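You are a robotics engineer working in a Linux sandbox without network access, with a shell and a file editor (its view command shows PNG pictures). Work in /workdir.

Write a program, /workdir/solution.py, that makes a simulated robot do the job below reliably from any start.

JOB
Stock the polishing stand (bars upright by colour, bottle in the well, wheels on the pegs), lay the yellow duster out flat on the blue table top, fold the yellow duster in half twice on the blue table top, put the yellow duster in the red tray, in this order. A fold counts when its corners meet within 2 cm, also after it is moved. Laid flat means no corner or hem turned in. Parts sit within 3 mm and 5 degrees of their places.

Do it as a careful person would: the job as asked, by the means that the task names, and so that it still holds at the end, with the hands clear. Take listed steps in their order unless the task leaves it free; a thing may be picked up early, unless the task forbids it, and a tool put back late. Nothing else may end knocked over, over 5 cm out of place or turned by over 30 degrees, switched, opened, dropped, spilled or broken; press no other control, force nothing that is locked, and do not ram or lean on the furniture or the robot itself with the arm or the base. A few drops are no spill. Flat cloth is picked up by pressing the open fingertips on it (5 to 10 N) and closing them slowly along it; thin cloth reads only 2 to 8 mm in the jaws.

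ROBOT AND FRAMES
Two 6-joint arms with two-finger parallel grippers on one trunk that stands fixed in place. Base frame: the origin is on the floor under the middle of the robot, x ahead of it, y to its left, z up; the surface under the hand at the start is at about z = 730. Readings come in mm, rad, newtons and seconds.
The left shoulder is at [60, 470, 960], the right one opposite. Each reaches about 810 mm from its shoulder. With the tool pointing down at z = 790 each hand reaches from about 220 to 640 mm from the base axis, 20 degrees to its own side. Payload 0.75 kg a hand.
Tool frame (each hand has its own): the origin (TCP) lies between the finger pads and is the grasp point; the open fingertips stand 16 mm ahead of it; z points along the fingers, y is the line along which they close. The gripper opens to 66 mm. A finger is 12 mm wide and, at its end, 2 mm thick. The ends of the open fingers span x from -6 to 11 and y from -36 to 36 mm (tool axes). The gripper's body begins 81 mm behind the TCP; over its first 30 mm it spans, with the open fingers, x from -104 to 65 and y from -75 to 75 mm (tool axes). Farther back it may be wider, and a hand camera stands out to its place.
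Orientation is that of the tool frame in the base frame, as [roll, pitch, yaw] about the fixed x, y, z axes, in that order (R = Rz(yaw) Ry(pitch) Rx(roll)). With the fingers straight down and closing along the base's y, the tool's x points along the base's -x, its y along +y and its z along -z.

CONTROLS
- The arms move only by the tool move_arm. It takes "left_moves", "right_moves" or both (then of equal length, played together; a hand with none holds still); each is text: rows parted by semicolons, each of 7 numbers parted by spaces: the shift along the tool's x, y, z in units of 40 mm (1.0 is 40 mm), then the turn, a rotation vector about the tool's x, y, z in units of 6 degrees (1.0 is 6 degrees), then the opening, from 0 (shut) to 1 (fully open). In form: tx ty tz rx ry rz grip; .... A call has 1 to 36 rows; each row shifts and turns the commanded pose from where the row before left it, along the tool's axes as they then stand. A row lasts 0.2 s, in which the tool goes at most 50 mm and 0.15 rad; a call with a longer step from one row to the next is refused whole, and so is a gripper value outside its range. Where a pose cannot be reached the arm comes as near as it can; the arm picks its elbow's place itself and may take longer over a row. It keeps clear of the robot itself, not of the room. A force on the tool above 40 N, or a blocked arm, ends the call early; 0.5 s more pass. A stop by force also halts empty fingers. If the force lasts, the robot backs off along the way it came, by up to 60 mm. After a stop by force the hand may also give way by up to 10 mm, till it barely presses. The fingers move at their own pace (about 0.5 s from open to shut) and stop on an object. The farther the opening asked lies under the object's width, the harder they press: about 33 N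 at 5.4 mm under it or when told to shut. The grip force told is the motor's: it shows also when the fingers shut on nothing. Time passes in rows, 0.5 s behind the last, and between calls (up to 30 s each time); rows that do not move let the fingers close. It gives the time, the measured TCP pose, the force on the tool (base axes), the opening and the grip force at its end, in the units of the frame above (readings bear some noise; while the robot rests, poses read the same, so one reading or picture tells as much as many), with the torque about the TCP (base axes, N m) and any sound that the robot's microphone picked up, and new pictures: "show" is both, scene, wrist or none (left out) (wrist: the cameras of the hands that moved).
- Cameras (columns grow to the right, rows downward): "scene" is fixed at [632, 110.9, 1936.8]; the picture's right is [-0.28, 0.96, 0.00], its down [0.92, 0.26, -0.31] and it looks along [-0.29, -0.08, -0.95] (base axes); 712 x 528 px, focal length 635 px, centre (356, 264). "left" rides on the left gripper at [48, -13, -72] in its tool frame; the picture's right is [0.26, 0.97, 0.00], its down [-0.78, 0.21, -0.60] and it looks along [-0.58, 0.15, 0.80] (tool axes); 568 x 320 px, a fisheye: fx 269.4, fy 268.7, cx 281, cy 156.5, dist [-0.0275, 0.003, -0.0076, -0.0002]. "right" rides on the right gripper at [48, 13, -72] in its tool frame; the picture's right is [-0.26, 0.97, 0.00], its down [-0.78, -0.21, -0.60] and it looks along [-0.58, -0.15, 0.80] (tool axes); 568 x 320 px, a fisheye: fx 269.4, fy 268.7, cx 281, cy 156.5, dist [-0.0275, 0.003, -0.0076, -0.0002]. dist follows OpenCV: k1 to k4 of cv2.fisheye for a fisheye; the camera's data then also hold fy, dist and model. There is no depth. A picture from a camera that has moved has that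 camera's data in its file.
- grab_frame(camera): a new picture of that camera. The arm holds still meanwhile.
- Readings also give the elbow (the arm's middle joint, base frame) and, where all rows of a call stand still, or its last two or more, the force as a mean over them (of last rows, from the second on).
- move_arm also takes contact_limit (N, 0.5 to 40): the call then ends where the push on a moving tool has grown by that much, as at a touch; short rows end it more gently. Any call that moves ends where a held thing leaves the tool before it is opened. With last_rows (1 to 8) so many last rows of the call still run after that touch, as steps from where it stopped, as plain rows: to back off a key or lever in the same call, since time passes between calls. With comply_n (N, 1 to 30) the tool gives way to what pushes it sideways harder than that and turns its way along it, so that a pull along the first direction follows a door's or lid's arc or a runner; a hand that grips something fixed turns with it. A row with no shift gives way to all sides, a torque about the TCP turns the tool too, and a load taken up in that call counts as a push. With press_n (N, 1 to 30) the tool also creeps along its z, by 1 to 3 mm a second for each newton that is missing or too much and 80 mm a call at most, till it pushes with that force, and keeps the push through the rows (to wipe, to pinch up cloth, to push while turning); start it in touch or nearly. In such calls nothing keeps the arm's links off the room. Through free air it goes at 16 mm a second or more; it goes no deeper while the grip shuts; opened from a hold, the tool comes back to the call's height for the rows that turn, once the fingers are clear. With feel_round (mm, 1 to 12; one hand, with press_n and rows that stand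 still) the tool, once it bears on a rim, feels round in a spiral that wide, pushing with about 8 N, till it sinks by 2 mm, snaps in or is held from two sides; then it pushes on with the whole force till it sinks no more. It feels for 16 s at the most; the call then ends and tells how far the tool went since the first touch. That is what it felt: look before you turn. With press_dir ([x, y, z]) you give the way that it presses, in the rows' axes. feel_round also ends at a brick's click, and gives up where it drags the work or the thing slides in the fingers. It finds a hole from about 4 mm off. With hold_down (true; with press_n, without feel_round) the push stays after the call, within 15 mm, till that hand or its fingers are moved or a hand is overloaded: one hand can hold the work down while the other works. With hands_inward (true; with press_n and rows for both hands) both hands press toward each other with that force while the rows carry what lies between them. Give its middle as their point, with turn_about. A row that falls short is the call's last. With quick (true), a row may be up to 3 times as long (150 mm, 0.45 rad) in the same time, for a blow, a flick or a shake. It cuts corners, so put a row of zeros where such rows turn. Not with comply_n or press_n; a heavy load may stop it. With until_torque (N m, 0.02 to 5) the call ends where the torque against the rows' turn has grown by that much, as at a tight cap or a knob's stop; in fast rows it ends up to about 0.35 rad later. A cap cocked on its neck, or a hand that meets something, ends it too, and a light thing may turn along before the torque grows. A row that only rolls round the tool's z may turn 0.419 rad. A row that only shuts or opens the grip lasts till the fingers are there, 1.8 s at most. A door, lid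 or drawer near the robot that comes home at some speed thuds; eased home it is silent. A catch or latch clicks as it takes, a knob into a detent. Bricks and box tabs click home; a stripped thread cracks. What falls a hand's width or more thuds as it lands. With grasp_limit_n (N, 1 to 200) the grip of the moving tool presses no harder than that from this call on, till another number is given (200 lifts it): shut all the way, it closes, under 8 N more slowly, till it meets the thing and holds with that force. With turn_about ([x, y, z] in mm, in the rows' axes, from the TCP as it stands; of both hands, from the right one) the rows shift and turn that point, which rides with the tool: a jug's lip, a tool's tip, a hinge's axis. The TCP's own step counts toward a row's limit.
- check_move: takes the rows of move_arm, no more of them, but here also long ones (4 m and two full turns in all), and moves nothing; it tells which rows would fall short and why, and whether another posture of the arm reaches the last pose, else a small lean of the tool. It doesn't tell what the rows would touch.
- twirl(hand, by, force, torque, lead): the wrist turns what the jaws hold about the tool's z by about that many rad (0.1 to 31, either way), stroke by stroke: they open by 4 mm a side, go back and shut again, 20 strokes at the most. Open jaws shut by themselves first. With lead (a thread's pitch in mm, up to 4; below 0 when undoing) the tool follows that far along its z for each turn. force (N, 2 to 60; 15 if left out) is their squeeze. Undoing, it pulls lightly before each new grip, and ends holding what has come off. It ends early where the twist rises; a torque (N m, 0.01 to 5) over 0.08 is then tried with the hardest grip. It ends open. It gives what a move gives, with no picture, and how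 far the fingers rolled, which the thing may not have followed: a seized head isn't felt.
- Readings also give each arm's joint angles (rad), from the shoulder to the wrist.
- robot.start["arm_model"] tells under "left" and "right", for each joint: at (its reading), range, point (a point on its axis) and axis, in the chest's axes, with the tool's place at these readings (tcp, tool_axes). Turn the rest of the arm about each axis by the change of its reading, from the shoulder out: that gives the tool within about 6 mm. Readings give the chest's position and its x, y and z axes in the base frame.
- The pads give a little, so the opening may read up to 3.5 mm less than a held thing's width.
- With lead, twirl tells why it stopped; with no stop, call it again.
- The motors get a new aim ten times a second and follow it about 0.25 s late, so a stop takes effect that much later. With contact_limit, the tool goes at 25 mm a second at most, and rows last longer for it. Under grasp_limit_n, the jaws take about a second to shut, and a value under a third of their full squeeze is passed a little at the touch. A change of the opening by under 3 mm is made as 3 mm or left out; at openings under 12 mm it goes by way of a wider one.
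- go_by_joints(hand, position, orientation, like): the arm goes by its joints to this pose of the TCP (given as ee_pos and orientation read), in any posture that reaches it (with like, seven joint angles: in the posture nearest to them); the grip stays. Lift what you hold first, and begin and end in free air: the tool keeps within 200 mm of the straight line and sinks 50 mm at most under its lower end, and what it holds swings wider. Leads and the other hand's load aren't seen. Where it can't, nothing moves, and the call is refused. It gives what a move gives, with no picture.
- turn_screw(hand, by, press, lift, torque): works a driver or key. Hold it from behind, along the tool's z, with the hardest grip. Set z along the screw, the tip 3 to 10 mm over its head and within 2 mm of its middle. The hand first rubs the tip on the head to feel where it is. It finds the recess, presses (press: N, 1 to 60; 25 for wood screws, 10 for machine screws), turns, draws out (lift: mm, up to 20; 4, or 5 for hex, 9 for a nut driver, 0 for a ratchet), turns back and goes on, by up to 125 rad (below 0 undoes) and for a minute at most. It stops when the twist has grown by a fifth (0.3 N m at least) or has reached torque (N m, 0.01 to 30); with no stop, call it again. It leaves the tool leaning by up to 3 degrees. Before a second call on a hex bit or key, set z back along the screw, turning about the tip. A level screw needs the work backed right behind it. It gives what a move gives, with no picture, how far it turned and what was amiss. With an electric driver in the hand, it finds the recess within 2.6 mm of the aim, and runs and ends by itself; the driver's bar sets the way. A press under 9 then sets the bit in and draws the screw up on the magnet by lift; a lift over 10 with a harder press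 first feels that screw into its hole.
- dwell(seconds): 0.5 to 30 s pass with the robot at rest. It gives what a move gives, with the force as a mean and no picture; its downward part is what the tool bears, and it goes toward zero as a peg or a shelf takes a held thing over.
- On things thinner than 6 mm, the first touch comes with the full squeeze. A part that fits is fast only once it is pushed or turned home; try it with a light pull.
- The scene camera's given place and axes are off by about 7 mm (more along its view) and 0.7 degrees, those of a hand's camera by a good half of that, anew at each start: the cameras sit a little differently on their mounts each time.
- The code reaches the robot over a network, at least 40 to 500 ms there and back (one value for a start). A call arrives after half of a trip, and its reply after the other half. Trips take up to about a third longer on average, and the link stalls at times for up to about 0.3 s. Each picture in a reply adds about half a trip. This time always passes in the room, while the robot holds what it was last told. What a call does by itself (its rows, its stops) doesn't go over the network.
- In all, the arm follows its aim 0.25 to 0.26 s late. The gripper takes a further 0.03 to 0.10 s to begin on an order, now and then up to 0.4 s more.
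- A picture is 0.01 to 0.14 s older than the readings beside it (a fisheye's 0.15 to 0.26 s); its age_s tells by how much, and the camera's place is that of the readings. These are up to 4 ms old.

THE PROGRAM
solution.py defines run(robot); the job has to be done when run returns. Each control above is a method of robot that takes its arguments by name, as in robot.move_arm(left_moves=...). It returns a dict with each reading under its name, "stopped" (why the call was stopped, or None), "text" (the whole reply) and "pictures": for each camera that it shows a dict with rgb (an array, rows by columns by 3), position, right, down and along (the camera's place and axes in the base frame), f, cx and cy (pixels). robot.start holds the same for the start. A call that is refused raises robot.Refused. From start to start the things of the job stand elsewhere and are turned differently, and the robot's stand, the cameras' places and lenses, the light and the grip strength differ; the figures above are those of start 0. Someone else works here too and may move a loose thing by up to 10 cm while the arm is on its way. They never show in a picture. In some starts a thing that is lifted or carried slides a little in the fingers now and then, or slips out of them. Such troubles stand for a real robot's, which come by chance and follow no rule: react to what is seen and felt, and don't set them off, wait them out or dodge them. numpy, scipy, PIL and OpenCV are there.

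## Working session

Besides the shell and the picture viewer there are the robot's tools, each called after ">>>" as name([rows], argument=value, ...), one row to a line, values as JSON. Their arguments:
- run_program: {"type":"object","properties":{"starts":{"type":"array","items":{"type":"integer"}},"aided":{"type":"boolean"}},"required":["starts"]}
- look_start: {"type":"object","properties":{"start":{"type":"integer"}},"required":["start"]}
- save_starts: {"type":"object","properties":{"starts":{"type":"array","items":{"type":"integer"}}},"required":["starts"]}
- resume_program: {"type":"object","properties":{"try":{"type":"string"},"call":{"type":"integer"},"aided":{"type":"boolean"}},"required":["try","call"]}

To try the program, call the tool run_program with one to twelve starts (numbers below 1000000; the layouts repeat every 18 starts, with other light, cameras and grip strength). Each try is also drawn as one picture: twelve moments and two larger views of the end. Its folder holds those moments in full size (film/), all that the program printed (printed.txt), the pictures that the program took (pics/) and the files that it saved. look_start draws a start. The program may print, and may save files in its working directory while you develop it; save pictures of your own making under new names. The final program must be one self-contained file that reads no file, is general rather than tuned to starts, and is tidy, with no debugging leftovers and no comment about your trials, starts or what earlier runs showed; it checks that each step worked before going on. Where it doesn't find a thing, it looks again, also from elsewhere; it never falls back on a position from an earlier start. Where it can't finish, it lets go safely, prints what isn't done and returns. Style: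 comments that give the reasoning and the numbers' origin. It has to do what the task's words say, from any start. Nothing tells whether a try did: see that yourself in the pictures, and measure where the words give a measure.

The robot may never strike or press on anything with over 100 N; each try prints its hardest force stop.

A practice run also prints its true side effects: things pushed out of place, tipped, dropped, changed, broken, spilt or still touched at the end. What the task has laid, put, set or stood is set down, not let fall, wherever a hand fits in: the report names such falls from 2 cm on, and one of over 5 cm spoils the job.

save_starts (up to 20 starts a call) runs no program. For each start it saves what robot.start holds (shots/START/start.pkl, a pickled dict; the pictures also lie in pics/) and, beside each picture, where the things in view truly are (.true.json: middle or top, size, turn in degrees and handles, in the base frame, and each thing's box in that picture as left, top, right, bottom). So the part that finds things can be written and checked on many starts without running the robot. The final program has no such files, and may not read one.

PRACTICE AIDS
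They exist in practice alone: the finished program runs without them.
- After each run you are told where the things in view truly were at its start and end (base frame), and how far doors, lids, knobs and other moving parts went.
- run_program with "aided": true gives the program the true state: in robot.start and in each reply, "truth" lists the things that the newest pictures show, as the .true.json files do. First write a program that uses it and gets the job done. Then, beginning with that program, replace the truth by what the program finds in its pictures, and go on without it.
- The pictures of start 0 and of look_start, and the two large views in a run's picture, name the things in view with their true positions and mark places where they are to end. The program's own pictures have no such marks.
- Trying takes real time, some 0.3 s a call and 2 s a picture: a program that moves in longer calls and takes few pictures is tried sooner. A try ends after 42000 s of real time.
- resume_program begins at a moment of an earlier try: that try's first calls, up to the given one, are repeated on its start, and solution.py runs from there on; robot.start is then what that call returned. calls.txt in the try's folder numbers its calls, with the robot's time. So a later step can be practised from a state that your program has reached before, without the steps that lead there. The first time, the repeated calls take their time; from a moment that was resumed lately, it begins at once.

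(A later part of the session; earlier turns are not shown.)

```bash
cd /workdir && cat src/80_fold.py src/90_job.py
```

```text
# ---------------------------------------------------------------- folding, and the tray

HALF = SIDE / 2
SPINE_SPAN = 46.0                       # a pinch this wide bends the duster sharply where the first fold is to be
SPINE_X = PLATFORM_X + 140
# How far before their end, and how high, the fingertips go as they lay the doubled duster. The hems touch down on a
# shallow ramp, so that the table sweeps curled corners open. Then comes the arc that keeps a dragging chain just taut.
DOUBLE_LAY = np.array([(0.71, 0.83), (0.46, 0.61), (0.21, 0.36), (0.02, 0.17), (0, 0.15)])
SCOOP = 19.0                            # a finger that goes deeper under the packet pushes its layers along


def gliding(arm, stations, speed):
    """A path from where a hand stands through stations. Each has a point for the fingertips and, in degrees,
    the heading, the lean, and how far the fingers trail behind as the hand goes to its left."""
    heading, pitch, back = Rotation.from_matrix(arm.pose.R @ DOWN).as_euler("ZXY", degrees=True)
    rows = paced([(*tips(arm), heading, -back, -pitch), *((*point, *angles) for point, *angles in stations)], speed)
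    return [tips_at(row[:3], *row[3:] * (DEG, DEG, -DEG)) for row in rows[1:]]


def levelled(pose, point):
    """A hand that leans as at this pose, but with its jaws level and its fingertips at a point."""
    heading, _, back = Rotation.from_matrix(pose.R @ DOWN).as_euler("ZXY")
    return tips_at(point, heading, -back)


def upper_finger(pose):
    """The direction from the lower finger to the upper one."""
    return pose.R[:, 1] * np.sign(pose.R[2, 1])


K = dict(deep=22, gape=20, lift=32, low=20, drag=0.6, span=44, inset=12, insetF=20, la=34, lb=6, tension=0, comb=28, combz=12, off=0, eh=75, spy=False, t1=0, way=-1, far=400)  # dbg


class Folder(Spreader):
    lead = -X                           # the way in which the second fold is laid

    def raise_ridge(self):
        """Lift what both hands have pinched a little. Their aims have crept under the table top, so it takes two calls."""
        goals = {arm: arm.pose.raised(TABLE_Z + K["lift"] - tips(arm)[2]) for arm in self.arms}
        for _ in range(2):
            self.bear({arm: line(arm.pose, goal, 10) for arm, goal in goals.items()})

    def lay_double(self, apart, hang, end, way, leans=None):
        """Lift the duster by the middle line that both hands hold, so that the halves hang down evenly and no
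        corner is bent in the jaws. Then draw it along `way` onto the table, with the hems trailing."""
        here = (tips(self.left) + tips(self.right)) / 2
        start = end - (192 if way[0] < 0 else 165) * way
        self.carry_both([at(here, 70), at(here, hang + 27), at(start, hang + 27), at(start, hang + 11)], apart, 15, leans=leans)
        if K["spy"]: peek(self, "hung")  # dbg
        self.carry_both([at(end - step * way, height) for step, height in hang * DOUBLE_LAY], apart, 22, leans=leans)
        if K["spy"]: peek(self, "down")  # dbg
        # The rear fingers stay while the jaws open, and then stroke down what stood in them.
        widths = np.array([13.0, 32.0, 50.0])
        self.play({arm: [arm.pose.moved(np.r_[width / 2 * way, 0]) for width in widths] for arm in self.arms}, dict.fromkeys(self.arms, widths))
        self.play({arm: through([arm.pose, *(levelled(arm.pose, at(tips(arm)[:2] + K["comb"] * way, height)) for height in (K["combz"], 70))], 10)
                   for arm in self.arms})

    def fold_first(self, cloth):
        """The first fold, along the middle line that runs from hand to hand."""
        _, ahead, _ = cloth.frame()
        corners = cloth.quad()
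        right, left = (corners[np.argsort(side * corners @ left_of(ahead))[:2]].mean(0) for side in (1, -1))
        across = unit(left - right)
        centre, width = cloth.chord((left + right) / 2, across, 24)
        pair = self.best_pair(*(self.pinch_options(arm, centre + (side * (width / 2 - 13) + 2) * across, across, (0,), SPINE_SPAN)
                                for arm, side in zip(self.arms, (1, -1))))
        if not pair:
            self.slide(cloth, -angle_of(ahead), self.bed - (5, 8))
            raise Lost
        # A little tension, and the slack that the duster lay with, keep the fold straight between the hands.
        apart = self.pinch_both(*pair[1:], SPINE_SPAN, together=True) + K["t1"] + np.clip(0.7 * (SIDE - width), 0, 6)
        self.raise_ridge()
        self.lay_double(apart, HALF - 13, np.array([SPINE_X, self.bed[1]]), -X)

    def swivel(self, cloth):
        """Turn the strip till it points away from the robot, with its fold at the left: only so do both hands reach
        its middle. A fingertip draws each end along, for twisted at its middle it would buckle."""
        middle, ahead, size = cloth.frame()
        yaw = angle_of(left_of(ahead) if size[0] < size[1] else ahead)
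        goal, paths = np.array([min(412.0, self.farthest - 178), min(137.0, np.mean(self.lane) + 40)]), {}
        for arm, side, roll in ((self.right, -1, -65 * DEG), (self.left, 1, 120 * DEG)):
            spots = [at(middle + part ** 2 * (goal - middle) + side * (99 - 3 * side + 3 * part) * rot_z(yaw - part * yaw)[:2, 0], LAYER)
                     for part in [0, *eased(max(abs(yaw) / 0.1, norm(goal - middle) / 8))]]
            paths[arm] = max(([tips_at(spot, bearing(arm, spot), lean * DEG, roll=roll) for spot in spots]
                              for lean in range(14 - 7 * side, 41, 5)), key=lambda path: min(0.08, *map(arm.room, path)))
            note("swivel", min(arm.room(pose) for pose in paths[arm]), min(self.obstacles().clearance(pose(hand_points(0))) for pose in paths[arm]))
            self.touch(arm, paths[arm][0], 0, 3)
        note("gaps", min(hands_gaps([a], [b]).min() for a, b in zip(paths[self.left], paths[self.right])), min(forearm_gap(self.left, a, b) for a, b in zip(paths[self.left], paths[self.right])))
        # The soft arms keep up the push if their aims stay as deep under the table top as they are now.
        self.play({arm: [pose.moved(arm.pose.p + arm.slack - path[0].p) for pose in path[1:]] for arm, path in paths.items()}, pressing=True)
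        note("swivelled", [(tips(arm) - (0, 0, 730), arm.force) for arm in self.arms])
        self.play({arm: line(arm.pose, arm.pose.raised(30), 15) for arm in self.arms})
        self.let_go(*self.arms)

    def fold_second(self, cloth):
        """The second fold, made like the first."""
        middle, ahead, size = cloth.frame()
        across, heading = left_of(ahead), angle_of(ahead) + np.pi / 2
        centre, width = cloth.chord(middle, across, 24)
        # Where the layers differ in width, the right hand has to get the narrower one too.
        insets = (K["inset"], K["insetF"] + max(0.0, 2 * (width - HALF - 2)))
        left, right = (cloth.chord(centre + side * (width / 2 - 25) * across, ahead)[0] + side * (25 - inset) * across + K["off"] * ahead
                       for side, inset in zip((1, -1), insets))
        leans = np.array([K["lb"], K["la"]]) * DEG
        held = self.pinch_both(tips_at(at(left, 0), heading, -leans[0]), tips_at(at(right, 0), heading, leans[1]), K["span"], together=True)
        note("apart", norm(left - right), held)
        if K["spy"]: peek(self, "held")  # dbg
        self.raise_ridge()
        if K["spy"]: peek(self, "raised")  # dbg
        for arm in self.right, self.left:
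            self.hold_still({arm: K["gape"]}, 1)
            self.go(arm, arm.pose.raised(-K["deep"]), speed=12)
            self.hold_still({arm: 0}, 1)
            note("regrip", arm.width, tips(arm))
        self.check_hold(*self.arms)
        if K["spy"]: peek(self, "deep")  # dbg
        self.lead = K["way"] * X
        end = SPINE_X if self.lead[0] < 0 else K["far"]
        self.lay_double(norm(left - right) + K["tension"], HALF - 13 - K["deep"], np.array([end, middle[1]]), self.lead, leans)

    def scoop(self, cloth):
        """Take the packet by the middle of its second fold, which bulges so that a slanting finger slides under it."""
        arm, (middle, ahead, size) = self.left, cloth.frame()
        out, widths = np.r_[left_of(ahead), 0], closing(40, 7)
        # Any lower, the fingertip would stick on the table.
        shut = tips_at(at(middle, 4.5) + (size[1] / 2 - SCOOP) * out, angle_of(ahead), -8 * DEG, -38 * DEG)
        gaping = shut.moved(20 * upper_finger(shut))
        before = gaping.moved((SCOOP + 10) * out)
        note("scoop", arm.room(before), arm.room(shut), self.obstacles().clearance(before(hand_points(40))))
        self.fly(arm, before.raised(60), opening=40)
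        self.go(arm, before.raised(4), speed=15)
        self.settle({arm: before})
        self.go(arm, gaping, speed=6)
        self.play({arm: [shut.moved(max(width, 6) / 2 * upper_finger(shut)) for width in widths]}, {arm: widths})
        note("held", arm.width)
        self.check_hold(arm)

    def face_tray(self, cloth):
        """Turn the packet till its second fold faces the tray."""
        self.slide(cloth, 93 * DEG * self.lead[0] - angle_of(cloth.frame()[1]), np.array([min(self.tray.p[0], 420), self.lane[0] + 105]), 3 * LAYER)

    def even_out(self, cloth):
        """Draw the packet along the table by that fold. This pulls the slack out of its lowest layer."""
        self.scoop(cloth)
        arm, heading = self.left, angle_of(cloth.frame()[1]) / DEG
        start = tips(arm)[:2]
        way = np.array([start[0], self.lane[1] - 70 - SCOOP]) - start
        self.bear({arm: gliding(arm, [(at(start + part * way, height), heading, -8, 42)
                                      for part, height in ((0.1, 40), (0.35, K["eh"]), (0.6, 0.75 * K["eh"]), (0.9, 25), (1, 12))], 12)})
        self.slip_off(arm)

    def slip_off(self, arm):
        """Let go of a scooped fold: the lower finger stays while the jaws open, and is then drawn out from under it."""
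        upper, widths = upper_finger(arm.pose), np.array([13.0, 24.0])
        self.play({arm: [arm.pose.moved(upper * width / 2) for width in widths]}, {arm: widths})
        self.go(arm, arm.pose.moved((0, 30, 8)), arm.pose.moved((0, 44, 40)), speed=12)
        self.go(arm, hovering(arm.pose, FLIGHT), speed=20)

    def into_tray(self, cloth):
        """Draw the packet over the rim into the tray. Hung up, its layers would shift on each other."""
        self.scoop(cloth)
        arm, way, heading = self.left, self.tray.R[:2, 1], self.tray.yaw / DEG
        end = self.tray.p[:2] + (HALF / 2 - SCOOP + 10) * way
        stations = [(at(tips(arm)[:2] + 12 * way, 40), angle_of(cloth.frame()[1]) / DEG, -8, 38)]
        stations += [(at(end - step * way, height), heading, -8, trail)
                     for step, height, trail in ((170, 70, 30), (70, 70, 28), (15, 36, 28), (0, 15, 25))]
        self.bear({arm: gliding(arm, stations, 14)})
        self.let_go(arm)

    def in_tray(self, cloth):
        return np.abs(self.tray.inv()(np.c_[cloth.outline, np.zeros(len(cloth.outline))])[:, :2]).max() < TRAY_HALF

    def fold_and_stow(self, cloth):
        """Take the flat duster through both folds and into the tray. False if it has to be spread anew."""
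        # Each step with the height at which the outline then lies, and the test that it has to pass.
        steps = [(self.fold_first, 2 * LAYER, lambda cloth: cloth.folded(SIDE)),
                 (self.swivel, 2 * LAYER, lambda cloth: cloth.folded(SIDE) and cloth.frame()[2][0] > 200 and cloth.frame()[1][0] > np.cos(10 * DEG)),
                 (self.fold_second, 3 * LAYER, lambda cloth: cloth.folded(HALF)),
                 (self.face_tray, 3 * LAYER, lambda cloth: cloth.folded(HALF)),
                 (self.even_out, 3 * LAYER, lambda cloth: cloth.folded(HALF)),
                 (self.into_tray, 3 * LAYER + TRAY_FLOOR, lambda cloth: cloth.folded(HALF) and self.in_tray(cloth))]
        as_before = lambda cloth: cloth.flat(BLUNT + 4)
        for step, height, worked in steps:
            for _ in range(4):
                try:
                    step(cloth)
                except Lost:
                    note("LOST", step.__name__, [l.split(", in ")[1] for l in traceback.format_exc().split("\n") if ", in " in l][1:])
                    pass
                self.release()
                cloth = self.duster(height)
                report(self, step.__name__, cloth, worked(cloth))  # dbg
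                if worked(cloth) or not as_before(cloth):
                    break
            if not worked(cloth):
                return False
            as_before = worked
        return True
# ---------------------------------------------------------------- the job

def see_to_stand(world):
    """Stock the stand. Returns what isn't done."""
    try:
        world.stock()
    except Failed as reason:
        world.park()
        return [str(reason)]
    return []


def see_to_duster(world):
    """Spread, fold and stow the duster, anew if a fold comes out untidy. Returns what isn't done."""
    try:
        while not world.fold_and_stow(world.spread()):
            pass
    except (Failed, Lost):
        return ["the duster is not folded twice and in the tray"]
    return []


def run(robot):
    world = Folder(robot)
    try:
        world.calibrate()
        if not any(world.find_tray(world.look()) for _ in range(3)):
            raise Failed("the tray was not found")
        see_to_stand(world)
        # The duster has been swung about beside the stand, so that is checked once more in the end.
        undone = see_to_duster(world) + see_to_stand(world)
    except (Failed, robot.Refused) as reason:
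        undone = ["the job: %s" % reason]
    for words in undone:
        print("Not done:", words)
```

```bash
cd /workdir && cat src/60_hands.py
```

```text
# ---------------------------------------------------------------- pinching and carrying cloth

PINCH = np.array([TIP_X, 0.0, TIP])     # where the fingertips meet, in the tool frame
SPAN = 36.0                             # the opening with which a pinch begins; from less the cloth slips out
PRESS = 6.0                             # N; with the joints' friction the fingertips then press about 9
TILTS = np.arange(-24, 79, 3) * DEG
# Corner points of what the hand has within the box of its body: bracket, rails, camera, wrist and fingers.
HAND_SHAPE = np.vstack([box_points(-104, 0, -42, 42, -111, -81), box_points(-28, 28, -75, 75, -111, -81),
                        box_points(30, 72, -34, 34, -110, -61), box_points(-45, 45, -45, 45, -260, -140),
                        box_points(-2, 9, -20, 20, TIP, TIP)])


class Lost(Exception):
    """A hand did not get the duster, or no longer has it."""


def tips_at(point, heading, lean=0.0, pitch=0.0, roll=0.0):
    """A hand with its fingertips at a point, and the ridge in its jaws along `heading`. The fingers swing from
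    straight down by `lean` along the ridge, which leaves the jaws level, and then by `pitch` to its left."""
    R = rot(pitch * rot_z(heading)[:, 0]) @ hand_turn(heading, lean) @ rot_z(-roll)
    return Pose(point - R @ PINCH, R)


def reaching(arm, point, heading, least=-np.inf, roll=0.0):
    """Such poses for each of the TILTS in the arm's plane, with no less lean than `least`."""
    off = bearing(arm, point) - heading
    leans = np.maximum(least, np.arcsin(np.sin(TILTS) * np.cos(off)))
    pitches = np.arctan(np.tan(TILTS) * np.sin(off))
    return [tips_at(point, heading, lean, pitch, roll) for lean, pitch in zip(leans, pitches)]


def least_lean(apart):
    """Hands that face each other have to lean apart by so much, or their brackets meet."""
    return min(36 * DEG, (255 - apart) * 0.22 * DEG)


def tips(arm):
    return arm.pose(PINCH)


def holding(arm):
    return 0.8 < arm.width < 16         # empty jaws read 0, a pinch of the duster 2 and more


def closing(span, step):
    """Openings, one for each row, that shut the jaws slowly. They take no small steps under 12 mm."""
    return np.r_[np.linspace(span, 13, int(span / step) - 1)[1:], 0, 0]


def angle_of(way):
    return np.arctan2(way[1], way[0])


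def left_of(way):
    return np.array([-way[1], way[0]])


def bearing(arm, point):
    """The heading from the shoulder to a point: leaning this way lengthens the reach most."""
    return angle_of(point[:2] - arm.shoulder[:2])


def skid(arm, point):
    """How far a hand slides outward as it presses there and its soft joints give: 5 mm at a reach of 650."""
    out = (point - arm.shoulder) * (1, 1, 0) / 650
    return 5.5 * out * norm(out)


def heading_of(pose):
    """The heading that a hand has when it is set upright by the shortest turn."""
    axis = np.cross(pose.R[:, 2], -UP)
    return angle_of(-rot(unit(axis) * np.arctan2(norm(axis), -pose.R[2, 2])) @ pose.R[:, 0])


def hands_gaps(lefts, rights):
    """The gap between the hands for each pair of these poses: the widest slab that fits between them."""
    yaw = angle_of(lefts[0](PINCH) - rights[0](PINCH))
    normals = np.array([(rot_z(yaw + turn * DEG) @ rot_y(tilt * DEG))[:, 0]
                        for turn in (-30, 0, 30) for tilt in range(-45, 46, 15)]).T
    left, right = (np.array([pose(HAND_SHAPE) for pose in poses]) @ normals for poses in (lefts, rights))
    return (left.min(1)[:, None] - right.max(1)).max(2)


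def forearm_gap(arm, pose, other):
    """How near the other hand, at its pose, is to the axis of this arm's forearm."""
    return norm(np.linspace(*arm.joints_at(arm.solve(pose)), 12)[:, None] - other(HAND_BODY)).min()


def paced(stations, speed):
    """One row of numbers for each row of a move through these stations."""
    lengths = np.r_[0, np.cumsum(norm(np.diff(stations, axis=0)) + 1e-3)]
    marks = lengths[-1] * np.r_[0, eased(lengths[-1] / speed)]
    return np.array([np.interp(marks, lengths, column) for column in np.transpose(stations)]).T


def flinging(end, way, start, run, length):
    """The points, one for each row, at which the fingertips fling out what hangs `length` below them, and lay it down.

    Let straight down, its lower end would as likely turn under as not. So the hands go along `way` for half of its
    swing, from `start` to `run` beyond the `end`, and drop as it whips out ahead of them. Then they draw it back, slowly
    lest it slide on. The numbers are those that opened the worst curled ends in a model of a hanging chain.
    """
    low = 0.54 * length
    swing = [(start, length + 40), (0.47 * start + 0.53 * run, length + 22), (run, length + 40), (run - 32, min(length, low + 122))]
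    drag = paced([(run - 46, low), (0.56 * (run - 46), 0.8 * low), (0.24 * (run - 46), 0.45 * low), (8, 24), (0, 9)], 28)
    return [at(end + step * way, height) for step, height in [*swing, *drag]]


class Pincher(Stocker):
    rolls = None                        # by how much each hand, as it pinched, was turned from facing the other

    def carried(self, arm, options, quick_rows):
        """A path through one of each row's poses: it tilts the hand as little and as smoothly as the reach and
        the things around allow. The first row of `options` is where the hand stands."""
        offs = np.array([rotvec(arm.pose.R @ pose.R.T) for pose in options[0]])
        first = np.argmin(norm(offs))
        columns, body = self.obstacles(), hand_points(8)
        change, calm_rows = np.abs(TILTS - TILTS[:, None]), len(options) - 1 - quick_rows
        totals, rows, choices, joints = 9 * change[first], [], [], []
        for k, poses in enumerate(options[1:], 1):
            askew = rot(offs[first] * max(0.0, 1 - k / max(12, 0.6 * calm_rows)))     # what the hand is turned otherwise goes out on the way
            rows.append([Pose(pose(PINCH) - askew @ pose.R @ PINCH, askew @ pose.R) for pose in poses])
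            joints.append(np.array([arm.solve(pose) for pose in rows[-1]]))
            rooms = np.minimum(joints[-1] - arm.low, arm.high - joints[-1]).min(1)
            gaps = np.array([min(columns.clearance(pose(body)), pose(HAND_BODY)[:, 2].min() - TABLE_Z) for pose in rows[-1]])
            steps = change + 99 * (change > (7 if k <= calm_rows else 19) * DEG)
            if k > calm_rows:           # a joint turns 0.4 rad in a row; for more, the row lasts longer
                steps = steps + 20 * (np.abs(joints[-1][:, None] - joints[-2]).max(2) - 0.36).clip(0)
            choices.append((totals + steps).argmin(1))
            totals = (totals + steps).min(1) + 0.3 * np.abs(TILTS) + 100 * (0.05 - rooms).clip(0) + 0.3 * (15 - gaps).clip(0)
        path, k = [], totals.argmin()
        for poses, choice in zip(rows[::-1], choices[::-1]):
            path.insert(0, poses[k])
            k = choice[k]
        gap, room = min(columns.clearance(pose(body)) for pose in path), min(arm.room(pose) for pose in path)  # dbg
        if gap < 8 or room < 0: note("CARRY TIGHT", arm.name, gap, room)  # dbg
        return path

    def carry(self, arm, points, heading=None, speed=22.0, fling=()):
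        """Take the fingertips through the points, and then through those of a `fling`, one in each row.
        By the last of the former the hand is turned to `heading`, or else in line with the arm."""
        points = paced([tips(arm), *points], speed)
        near, far = bearing(arm, points[0]), bearing(arm, points[-1])
        headings = np.linspace(near + wrap(heading_of(arm.pose) - near),
                               far + (0.0 if heading is None else wrap(heading - far)), len(points))
        rows = [*zip(points, headings), *((point, headings[-1]) for point in fling)]
        self.bear({arm: self.carried(arm, [reaching(arm, *row) for row in rows], len(fling))}, len(fling))

    def carry_both(self, middles, apart, speed=22.0, toe=0.0, fling=(), leans=None):
        """The same for the middle between both hands' fingertips. By the second point the hands are so far apart
        and side by side. With `toe` they turn the ends of what they hold away from the robot. They lean apart
        as far as they have to, or by `leans`."""
        left, right = tips(self.left), tips(self.right)
        undone = np.maximum(0.0, 1 - np.arange(len(middles) + 1) / 2)
        yaws, spans = undone * wrap(angle_of(left - right) - np.pi / 2), apart + undone * (norm(left - right) - apart)
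        stations = [*paced(np.c_[[(left + right) / 2, *middles], 200 * yaws, spans], speed),     # a turn counts 200 mm a rad
                    *((*point, 0.0, apart) for point in fling)]
        paths = {arm: self.carried(arm, [
            reaching(arm, (x, y, z) + side * span / 2 * rot_z(turn / 200)[:, 1], turn / 200 - side * np.pi / 2,
                     least_lean(span) if leans is None else leans[int(side < 0)], self.rolls[arm.name] - side * toe)
            for x, y, z, turn, span in stations], len(fling))
            for arm, side in zip(self.arms, (1, -1))}
        gap = min(hands_gaps([a], [b]).min() for a, b in zip(*paths.values()))  # dbg
        if gap < 10: note("HANDS TIGHT", gap)  # dbg
        self.bear(paths, len(fling))

    def bear(self, paths, quick_rows=0):
        """Play paths, their last rows in a quick call, and make sure that the hands still hold."""
        count = len(next(iter(paths.values()))) - quick_rows
        for part, options in [(slice(count), {})] + [(slice(count, None), {"quick": True})] * (quick_rows > 0):
            if self.play({arm: path[part] for arm, path in paths.items()}, **options):
                raise Lost
            self.check_hold(*paths)

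    def check_hold(self, *arms):
        if not all(holding(arm) for arm in arms):
            raise Lost

    def pinch_options(self, arm, spot, along, turns, span):
        """(cost, pose) for the ways to pinch at a spot, with the ridge turned from the direction `along` by
        one of `turns`. Upright and unturned is best."""
        columns, points, ahead = self.obstacles(), hand_points(span), bearing(arm, spot)
        options = []
        for turn, flip in itertools.product(np.multiply(turns, DEG), (0, np.pi)):
            heading = angle_of(along) + turn + flip
            off = abs(wrap(heading - ahead))
            for lean in np.arange(-36, 37, 6) * DEG if off < 150 * DEG else ():
                pose = tips_at(at(spot, 0), heading, lean)
                if min(arm.room(pose), arm.room(hovering(pose, 75))) > 0.02:
                    gap = min(columns.clearance(pose(points)), columns.clearance(hovering(pose, 75)(points)))
                    if gap > 4:
                        options.append((1.5 * abs(lean) + lean ** 2 + abs(turn) + 0.25 * off - min(gap, 20) / 20, pose))
        return options

    def pinch_pose(self, arm, spot, along, turns=(0,), span=SPAN):
        """The best of those poses, or None."""
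        options = self.pinch_options(arm, spot, along, turns, span)
        return min(options, key=lambda option: option[0], default=(0, None))[1]

    def best_pair(self, lefts, rights):
        """Of both hands' options, the cheapest pair (cost, left pose, right pose) that leaves room between the
        hands, and with which the wrists can turn till the hands are side by side; or None."""
        if not lefts or not rights:
            return None
        turn = wrap(np.pi / 2 - angle_of(lefts[0][1](PINCH) - rights[0][1](PINCH)))
        costs = [np.array([cost + 99 * (abs(wrap(heading_of(pose) - bearing(arm, pose.p)) + turn) > 145 * DEG)
                           for cost, pose in options]) for arm, options in zip(self.arms, (lefts, rights))]
        lefts, rights = ([pose for _, pose in options] for options in (lefts, rights))
        totals = costs[0][:, None] + costs[1] + 99 * (hands_gaps(lefts, rights) < 15) + abs(turn) / 2
        for i, k in zip(*np.unravel_index(totals.argsort(axis=None), totals.shape)):
            if totals[i, k] > 50 or abs(turn) > 112 * DEG:
                return None
            # Closer than 65 mm the robot takes the arms to meet.
            if min(forearm_gap(self.left, lefts[i], rights[k]), forearm_gap(self.right, rights[k], lefts[i])) > 70:
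                return totals[i, k], lefts[i], rights[k]
        return None

    def pinch_both(self, left, right, span=SPAN, together=False):
        """Pinch at both poses, the nearer one first, since the other arm reaches over it. Returns their distance.

        Closing `together`, both hands press before either draws the duster out of shape.
        """
        facing = angle_of(left(PINCH) - right(PINCH))
        self.rolls = {"left": heading_of(left) - facing - np.pi, "right": heading_of(right) - facing}
        for arm, pose in sorted(zip(self.arms, (left, right)), key=lambda pair: pair[1].p[0]):
            if together:
                self.touch(arm, pose.moved(-skid(arm, pose.p)), span, PRESS)
            else:
                self.pinch(arm, pose, span)
        if together:
            # Meanwhile they draw apart a little, or the ridge between them would come out crooked.
            rows = {arm: [(side * K["drag"] * rot_z(facing)[:, 0], np.zeros(3), width, arm.side) for width in closing(span, 5)]
                    for arm, side in zip(self.arms, (1, -1))}
            if self.send(rows, {"grasp_limit_n": 200}):
                self.hold_still({arm: 0 for arm in self.arms}, 2)       # the ridge shifting in the jaws can stop them
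            note("pinched both", self.left.width, self.right.width)
            self.check_hold(*self.arms)
        return norm(tips(self.left) - tips(self.right))

    def touch(self, arm, pose, span, force):
        """Come down on the table at a pose, the fingers `span` apart."""
        if pose is None:
            raise Lost
        self.fly(arm, hovering(pose, 75), opening=span)
        self.go(arm, hovering(pose, 18), speed=15)
        self.play({arm: [pose.raised(9)]})
        self.press(arm, force, 8)
        note("pressed", arm.name, tips(arm), arm.pose.p - pose.p, arm.force, "heading", heading_of(pose) / DEG, "lean", np.arccos(min(1, -pose.R[2, 2])) / DEG)

    def stroke(self, arm, path, widths, force):
        """Go through a path on the table while the fingertips keep pressing."""
        self.play({arm: path}, {arm: widths}, pressing=True, press_n=force, press_dir=list(arm.aim_R.T @ -UP), grasp_limit_n=200)

    def pinch(self, arm, pose, span=SPAN):
        """Press the open fingertips on the table at a pose and close them."""
        self.touch(arm, pose, span, PRESS)
        widths = closing(span, 6)
        self.stroke(arm, [arm.pose] * len(widths), widths, PRESS)
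        note("pinched", arm.name, arm.pose.p - pose.p, arm.force, arm.width)
        self.check_hold(arm)

    def let_go(self, *arms):
        self.hold_still({arm: 24.0 for arm in arms}, 2)
        self.play({arm: line(arm.pose, hovering(arm.pose, FLIGHT), 15) for arm in arms})
```

```bash
cd /workdir && cat src/70_duster.py
```

```text
# ---------------------------------------------------------------- spreading the duster
#
# The duster keeps a crease wherever it is bent back sharply. So a corner that may be turned in is never
# pinched, and the piece in the jaws, which can't turn over, always goes in front when the duster is laid.

X, Y = np.eye(2)
# A hem is pinched with one finger on the bare table, so that no strip is left over that could turn under.
HEM_DEPTH, HEM_END = SPAN / 2 - 3.5, 15.0
HANG = SIDE - 14                        # of the duster below two such pinches
TRAIL = SIDE * 2 ** 0.5 - 28            # and below one such pinch
LAYER = 2.5                             # the duster's thickness
LONG_GRIP = 185.0                       # hands farther apart than this lean little, and hold most of a hem
OPEN_SHARE = 0.72                       # a duster that covers more of its area can't be lying double
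TOE = 15 * DEG                          # bows the hanging duster so that its lower corners point away from the robot


class Spreader(Pincher):
    true_hem = X                        # the direction from the hem that the last lay left free, into the duster
    moves_left = 90                     # it takes about ten to spread it, but luck varies widely

    @property
    def lane(self):
        """From where to where along y the table is free between stand and tray."""
        return self.stand(box_points(*STAND_BOX))[:, 1].max(), self.tray(TRAY)[:, 1].min()

    @property
    def bed(self):
        """The middle of the duster's place: in that lane, as near as platform and table allow."""
        near = max(PLATFORM_X + 84, self.table.p[0] - TABLE_HALF[0] + 20)
        # The right arm runs out of reach when the table stands far to the left, so keep to the stand's side.
        return np.array([near + SIDE / 2, min(self.lane[0] + SIDE / 2 + 34, np.mean(self.lane))])

    @property
    def farthest(self):
        """How far ahead the fingertips may go, for the rails on the wall."""
        return self.table.p[0] + TABLE_HALF[0] - 46

    def duster(self, height=2.0):
        """The duster's outline in a new picture from above."""
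        for _ in range(3):
            view = self.look()
            cloth = cloth_in(view, height)
            if cloth:
                self.find_tray(view)
                return cloth
        raise Lost

    def within_reach(self, middle, apart, toe=0.0):
        """Whether both hands, side by side, can hold the duster so far apart about this point."""
        columns, body = self.obstacles(), hand_points(8)
        return all(any(arm.room(pose) > 0.08 and columns.clearance(pose(body)) > 10 and pose(HAND_BODY)[:, 2].min() > TABLE_Z + 15
                       for pose in reaching(arm, middle + side * apart / 2 * np.r_[Y, 0], -side * np.pi / 2,
                                            least_lean(apart), self.rolls[arm.name] - side * toe))
                   for arm, side in zip(self.arms, (1, -1)))

    def hem_grip(self, cloth, hem, exact, deeper=0.0, away=False):
        """Both hands' poses as far apart on a hem as they can get, or None. With the hands side by side the
        hem faces the robot, or else `away` from it. An `exact` grip has both corners with the ridges along the hem."""
        stations = [HEM_END, hem.length - HEM_END]
        if not exact:
            stations += [station for trim in (20, 45, 70) for station in (HEM_END + trim, hem.length - HEM_END - trim)
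                         if hem.length - trim > LONG_GRIP + 2 * HEM_END]
        options, grips = {}, []
        for arm, station in itertools.product(self.arms, stations):
            at_corner = station < 30 or hem.whole and station > hem.length - 30
            spot = cloth.nearest(hem.start + station * hem.way) + (HEM_DEPTH + deeper) * hem.inward
            turns = (-10, 0, 10) if exact else (-10, 0, 10, 80, 90, 100) if at_corner else (-20, -10, 0, 10, 20, 70, 90, 110)
            options[arm, station] = self.pinch_options(arm, spot, hem.way, turns, SPAN)
        for left, right in itertools.permutations(stations, 2):
            if (abs(left - right) > min(LONG_GRIP, hem.length - 2 * HEM_END - 1)
                    and (cross(hem.inward, hem.way) * (left - right) < 0) == away):
                pair = self.best_pair(options[self.left, left], options[self.right, right])
                if pair:
                    grips.append((pair[0] - abs(left - right) / 20, *pair[1:]))
        return min(grips, key=lambda grip: grip[0])[1:] if grips else None

    def take_hem(self, hem, grip):
        """Pinch a hem. Returns how far apart to hold the hands, the y for their middle that keeps the duster
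        in its lane, and how long it hangs."""
        note("HEM", hem.start, hem.end, hem.chance, hem.doubt)
        apart = self.pinch_both(*grip) - 5
        spare = max(0.0, SIDE - 2 * HEM_END - apart)        # of the held hem, beyond the second hand
        corner_right = norm(tips(self.right)[:2] - hem.start) < hem.length / 2
        self.true_hem = X if spare > 0.8 * SIDE or hem.whole else Y if corner_right else -Y
        return apart, self.bed[1] - spare * (0.45 if corner_right else 0.0), np.hypot(HANG, 0.7 * spare)

    def fling(self, points, apart, toe=0.0):
        """Lift what both hands hold to the first of the points, take it through the others and let go."""
        here, start = (tips(self.left) + tips(self.right))[:2] / 2, points[0]
        via = at((2 * here + start[:2]) / 3, 0.5 * (start[2] - TABLE_Z))
        self.carry_both([via, start - 45 * UP, start], apart, toe=toe, fling=points[1:])
        self.let_go(*self.arms)

    def lay_back(self, hem, grip):
        """Take the duster by a hem that faces the robot, and lay it on its place from the far edge to the near one."""
        apart, y, length = self.take_hem(hem, grip)
        end, toe = np.array([self.bed[0] - SIDE / 2 + 30, y]), TOE * (apart > LONG_GRIP)
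        run = min(265.0, self.farthest - 70 - end[0])
        while run > 200 and not self.within_reach(at(end + run * X, length + 40), apart, toe):
            run -= 5
        note("run", run, apart)
        self.fling(flinging(end, X, run - 230, run, length), apart, toe)

    def lay_forward(self, hem, grip, away):
        """Take the duster by a hem and lay it so that the opposite hem lies before the robot.

        If the held hem faces the robot, this turns the duster over, and that hem is laid back on top of it.
        """
        apart, y, length = self.take_hem(hem, grip)
        end = np.array([self.bed[0] + SIDE / 2, y])
        start = max(0.0, end[0] - self.farthest + 30)
        while start < 80 and not self.within_reach(at(end - start * X, length + 40), apart):
            start += 5
        points = flinging(end, -X, start, 205, length)
        limit = end[0] - (0 if away else 95)
        while len(points) > 5 and not (points[-1][0] <= limit and self.within_reach(points[-1], apart)
                                       and self.within_reach(at(points[-1], 14), apart) | (not away)):
            points.pop()
        x, height = points[-1][0], points[-1][2] - TABLE_Z
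        rest = [(x, 14)] if away else [(x, 0.7 * height), (x - 20, 0.4 * height), (x - 55, 26), (x - 80, 13)]
        note("run", start, apart, x, height)
        if height > 14:
            points += list(paced([points[-1], *(at((x, y), height) for x, height in rest)], 24))[1:]
        self.true_hem = X
        self.fling(points, apart)

    def facing(self, cloth, hem):
        """The turn, and the place for the duster's middle, that bring a hem before both hands; or None."""
        angle = -angle_of(hem.inward)
        outline, ends = ((points - cloth.middle) @ rot_z(angle)[:2, :2].T for points in (cloth.outline, np.array([hem.start, hem.end])))
        near = self.bed[0] - SIDE / 2 + 8 if hem.length > LONG_GRIP else PLATFORM_X + 135     # close hands lean apart
        goal = np.array([min(near - ends[0, 0], self.farthest + 10 - outline[:, 0].max()), self.lane[0] + 28 - outline[:, 1].min()])
        reach = norm(goal + ends - self.right.shoulder[:2]).min()
        fits = goal[1] + outline[:, 1].max() < self.lane[1] + 10 and reach < 665 and abs(angle) < 75 * DEG    # more crumples it
        return (angle, goal) if fits and (abs(angle) > 10 * DEG or norm(goal - cloth.middle) > 12) else None

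    def slide(self, cloth, angle, goal, height=0.0):
        """Press both open fingertips on the duster's middle, and turn and shift it on the table."""
        arm, parts = self.left, eased(max(abs(angle) / 0.09, norm(goal - cloth.middle) / 8))
        heading = bearing(arm, (goal + cloth.middle) / 2) - angle / 2
        if height:                      # folded, it is steered best with the fingers along its longer side
            _, ahead, size = cloth.frame()
            heading += wrap(2 * (angle_of(ahead) + np.pi / 2 * (size[0] > size[1]) - heading)) / 2
        for lean in np.array([0, 9, -9, 18, -18, 27, 36]) * DEG:
            path = [tips_at(at(cloth.middle + part ** 2 * (goal - cloth.middle), height / 2), heading + part * angle, lean)
                    for part in [0, *parts]]
            if min(arm.room(pose) for pose in [hovering(path[0], 75), *path]) > 0.02:
                break
        note("SLIDE", angle / DEG, cloth.middle, goal, lean / DEG)
        self.touch(arm, path[0], FULL_OPEN, 4)
        self.stroke(arm, [pose.raised(arm.pose.p[2] - path[0].p[2]) for pose in path[1:]], FULL_OPEN, 4)
        self.go(arm, hovering(arm.pose, FLIGHT), speed=15)
        self.true_hem = X

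    def trail(self, cloth, deeper, repeats):
        """Hang the duster from one of its tips, which untangles it, and lay it out from there."""
        # It folds most easily along its threads, and those run with the hems.
        places = [(-corner.inward, [(corner.point + (HEM_END + deeper) * leg + (HEM_DEPTH + deeper) * unit(other - other @ leg * leg), leg)
                                    if corner.angle > 70 * DEG else (corner.inside(28 + deeper), leg)
                                    for leg, other in itertools.permutations(corner.legs)])
                  for corner in sorted(cloth.corners(), key=lambda corner: -corner.chance)]
        skip = max(0, repeats - 1) % 3          # taken by the same tip again, it falls the same way
        places = places[skip:] + places[:skip]
        for arm, (out, spots) in itertools.product(self.arms, places + [(X, [(cloth.middle, X), (cloth.middle, Y)])]):
            options = [option for spot, way in spots for option in self.pinch_options(arm, spot, way, (-10, 0, 10), SPAN + deeper)]
            if options:
                break
        # The tip is to go in front, and the wrist has to be able to turn it there.
        turn = self.trail_course() - angle_of(out)
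        pose = min(options, key=lambda option: option[0] + abs(wrap(heading_of(option[1]) + turn + 45 * DEG)), default=(0, None))[1]
        self.pinch(arm, pose, SPAN + deeper)
        if arm is self.left:
            self.lay_trail(-45 * DEG + np.clip(wrap(heading_of(pose) + turn + 45 * DEG), -0.8, 0.8))
        else:                           # only fetch it
            self.carry(arm, [tips(arm) + 380 * UP, at(self.bed - (60, 60), 380)])

    def trail_course(self):
        return max(42 * DEG, np.arccos(min(1.0, (self.farthest - 75 - PLATFORM_X - 130) / TRAIL)))

    def lay_trail(self, heading):
        """Lay what the left hand holds from the near right to the far left. What hangs lowest is always one of
        the duster's own corners, and that comes to lie before both hands."""
        arm, way = self.left, rot_z(self.trail_course())[:2, 0]
        end = np.array([PLATFORM_X + 130, self.bed[1] - 145]) + TRAIL * way
        start, *points = flinging(end, -way, TRAIL - 240, TRAIL - 10, TRAIL + 15)
        self.carry(arm, [at(tips(arm), max(200, tips(arm)[2] - TABLE_Z)), start - 40 * UP, start], heading, fling=points)
        self.let_go(arm)
        self.true_hem = X

    def pinning(self, point, level, way, width, step):
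        """The pose with one fingertip at a point and the other `width` away along `way`, lower by `step`.
        Without that step the hand has the axes `level`."""
        R = rot(np.arctan(step / max(width, 25)) * np.cross(UP, np.r_[way, 0])) @ level
        return Pose(point - R @ PINCH + R[:, 1] * np.sign(R[:2, 1] @ way) * width / 2, R)

    def unroll(self, spot, way, lead, thickness, turns=(0, -15, 15)):
        """Set the shut jaws down `lead` mm before a spot and slide them there. Then one fingertip pins the duster,
        and the other, a layer higher, strokes on along `way`."""
        options = [(*option, arm) for arm in self.arms
                   for option in self.pinch_options(arm, spot + 33 * way, left_of(way), turns, FULL_OPEN)]
        for _, level, arm in sorted(options, key=lambda option: option[0]):
            along = unit(level.R[:2, 1]) * np.sign(level.R[:2, 1] @ way)
            pin = spot + 25 * (way - along)
            first, last = (self.pinning(at(point, thickness), level.R, along, 0, -LAYER) for point in (pin - lead * along, pin))
            if min(arm.room(first), arm.room(hovering(first, 75))) > 0.02:
                self.park(self.other(arm))
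                self.fly(arm, hovering(first, 75), opening=0)
                self.go(arm, first.raised(4), last.raised(4), speed=10)
                self.press(arm, 4, 4 + thickness)
                pin, widths = tips(arm), np.linspace(13, FULL_OPEN, 11)
                self.stroke(arm, [self.pinning(pin, level.R, along, width, -LAYER) for width in widths], widths, 4)
                note("unroll", arm.name, pin - (0, 0, 730), tips(arm) - pin)
                self.go(arm, hovering(arm.pose, FLIGHT), speed=15)
                return
        note("unroll out of reach")

    def iron(self, cloth, corners):
        """Open corners that are turned onto the duster."""
        middle = cloth.quad().mean(0)
        for corner in corners:
            out, short = unit(corner - middle), norm(cloth.nearest(corner) - corner)
            note("IRON", corner, short)
            # The corner's tip lies twice as far in as its fold.
            self.unroll(corner - (2 * short + 15) * out, out, 0, LAYER, range(-45, 46, 15))

    def put_down(self, arm):
        """Lay what one hand holds on the duster's place, clear of stand and tray, and let go."""
        end = self.bed - (SIDE / 2 - 30, 95)
        try:
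            if holding(arm) and tips(arm)[2] > TABLE_Z + 60:
                if arm is self.left:
                    return self.lay_trail(None)
                self.carry(arm, [at(end + step * X, height) for step, height in ((190, 300), (120, 220), (20, 60), (0, 12))],
                           heading_of(arm.pose))
        except Lost:
            pass
        self.let_go(arm)

    def release(self):
        """Put down whatever the hands hold, and take them out of the picture. The left has more reach and goes last."""
        if holding(self.left) and self.right.width < 16:
            self.let_go(self.right)
            self.park(self.right)
        for arm in sorted(self.arms, key=holding):
            if arm.width < 16:
                self.put_down(arm)
            self.park(arm)

    def likely_hems(self, cloth, last, sheet):
        """The hems worth pinching after the lay `last`, the most promising first."""
        opened = cloth.area > OPEN_SHARE * SIDE ** 2
        # Where that lay should have left a true hem, it may look less like one.
        trust = {"O": 0.6, "F": 0.6, "W": 0.2}.get(last, 0.0)
        # If the duster has come out short, the hem that was held is the one that lies turned in.
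        suspect = opened and last in ("W", "L") and not (sheet and cloth.frame()[2][0] > SIDE - 8)

        def merit(hem):
            place = -1 if suspect and hem.inward[0] > 0.7 else hem.inward @ (self.true_hem * (not suspect, 1))
            return 2 * place + 4 * hem.chance + 3 * hem.whole + min(hem.length, SIDE - 10) / 12 - max(hem.doubt, 2.5)

        # On an open duster any long hem is a better bet than to begin anew.
        hems = [hem for hem in (cloth.sides() if sheet else cloth.hems()) if opened and hem.length > LONG_GRIP
                or hem.chance + trust * (hem.inward @ self.true_hem > 0.5) > 0.58]
        return sorted(hems, key=merit, reverse=True)

    def next_move(self, cloth, done):
        """A letter for the move that the duster needs next, and that move. `done` has the letters so far:
        Trail, Walk along a part of a hem, Lay by a whole hem, Forward, Over, Iron, Rotate, and ! where one failed."""
        failures, share = done[-6:].count("!"), cloth.area / SIDE ** 2
        lays = "".join(letter for letter in done.split("T")[-1] if letter in "WLFO")
        opened, turned, deeper = share > OPEN_SHARE, lays.endswith(("O", "F")), 3.0 * (failures % 3)
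        anew = "T", lambda: self.trail(cloth, 2 * deeper, done[len(done.rstrip("T!")):].count("T"))
        # A duster that lies double passes for a smaller one, and a lay by its corners only clamps the layers.
        doubled = lays.endswith("LL") and not opened
        if not (done or opened) or doubled or len(lays) + failures >= (14 if opened or turned else 7 if share > 0.6 else 4):
            return anew
        sheet = share > 0.85 and cloth.square()
        if (sheet or turned) and not done.endswith("I"):
            corners = [corner for corner, short in zip(cloth.quad(), cloth.shortfalls())
                       if BLUNT <= short < 45 and (sheet or corner[0] < cloth.middle[0])]
            if corners:
                return "I", lambda: self.iron(cloth, corners)
        # A corner that ironing hasn't opened is turned under. If a fling doesn't free it, it has to come on top.
        since = done.replace("O", "T").split("T")[-1]
        over = sheet and since.count("LI") + since.count("WI") > 1
        hems = self.likely_hems(cloth, lays[-1:], sheet)
        for hem in hems:
            for away, exact in itertools.product((False, True), (True, False) if hem.whole else (False,)):
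                if away and not (hem.whole or opened and hem.length > LONG_GRIP + 2 * HEM_END):
                    continue
                grip = self.hem_grip(cloth, hem, exact, deeper, away)
                if grip and (away or over):
                    return "F" if away else "O", lambda: self.lay_forward(hem, grip, away)
                if grip:
                    return "L" if hem.whole else "W", lambda: self.lay_back(hem, grip)
                if hem.whole and not exact and hem.inward[0] > 0.8 and not done.endswith("R") and self.facing(cloth, hem):
                    return "R", lambda: self.slide(cloth, *self.facing(cloth, hem))
        for hem in hems if "R" not in done[-2:] else ():
            if self.facing(cloth, hem):
                return "R", lambda: self.slide(cloth, *self.facing(cloth, hem))
        return anew

    def spread(self):
        """Lay the duster out flat. Returns its outline.

        Trailed, it shows a corner with a stretch of its hems. Held there and at a point of one hem, it hangs
        with that corner's other hem free, and so that shows whole when it is laid. By that it is laid out.
        """
        done = ""
        while self.moves_left > 0:
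            self.moves_left -= 1
            try:
                cloth = self.duster()
                cloth_truth(self, "SPREAD?")
                note("RECT", cloth.frame()[2], cloth.shortfalls(), cloth.area ** .5, [(round(float(k.doubt), 1), round(float(k.chance), 1)) for k in cloth.corners() if k.doubt < 4.5], [(round(h.length), h.whole) for h in cloth.hems()])
                self.done = done  # dbg
                checkpoint(self)
                # A corner that has been ironed open stands up a little, and so looks shorter.
                if cloth.flat(BLUNT + 4 * done.endswith("I")):
                    note("FLAT")
                    return cloth
                letter, move = self.next_move(cloth, done)
                done += letter
                note("DOING", done)
                move()
            except Lost:
                done += "!"
                note("LOST", done, [l.split(", in ")[1] for l in traceback.format_exc().split("\n") if ", in " in l][1:])
            self.release()
        raise Failed("the duster could not be laid out flat")
```

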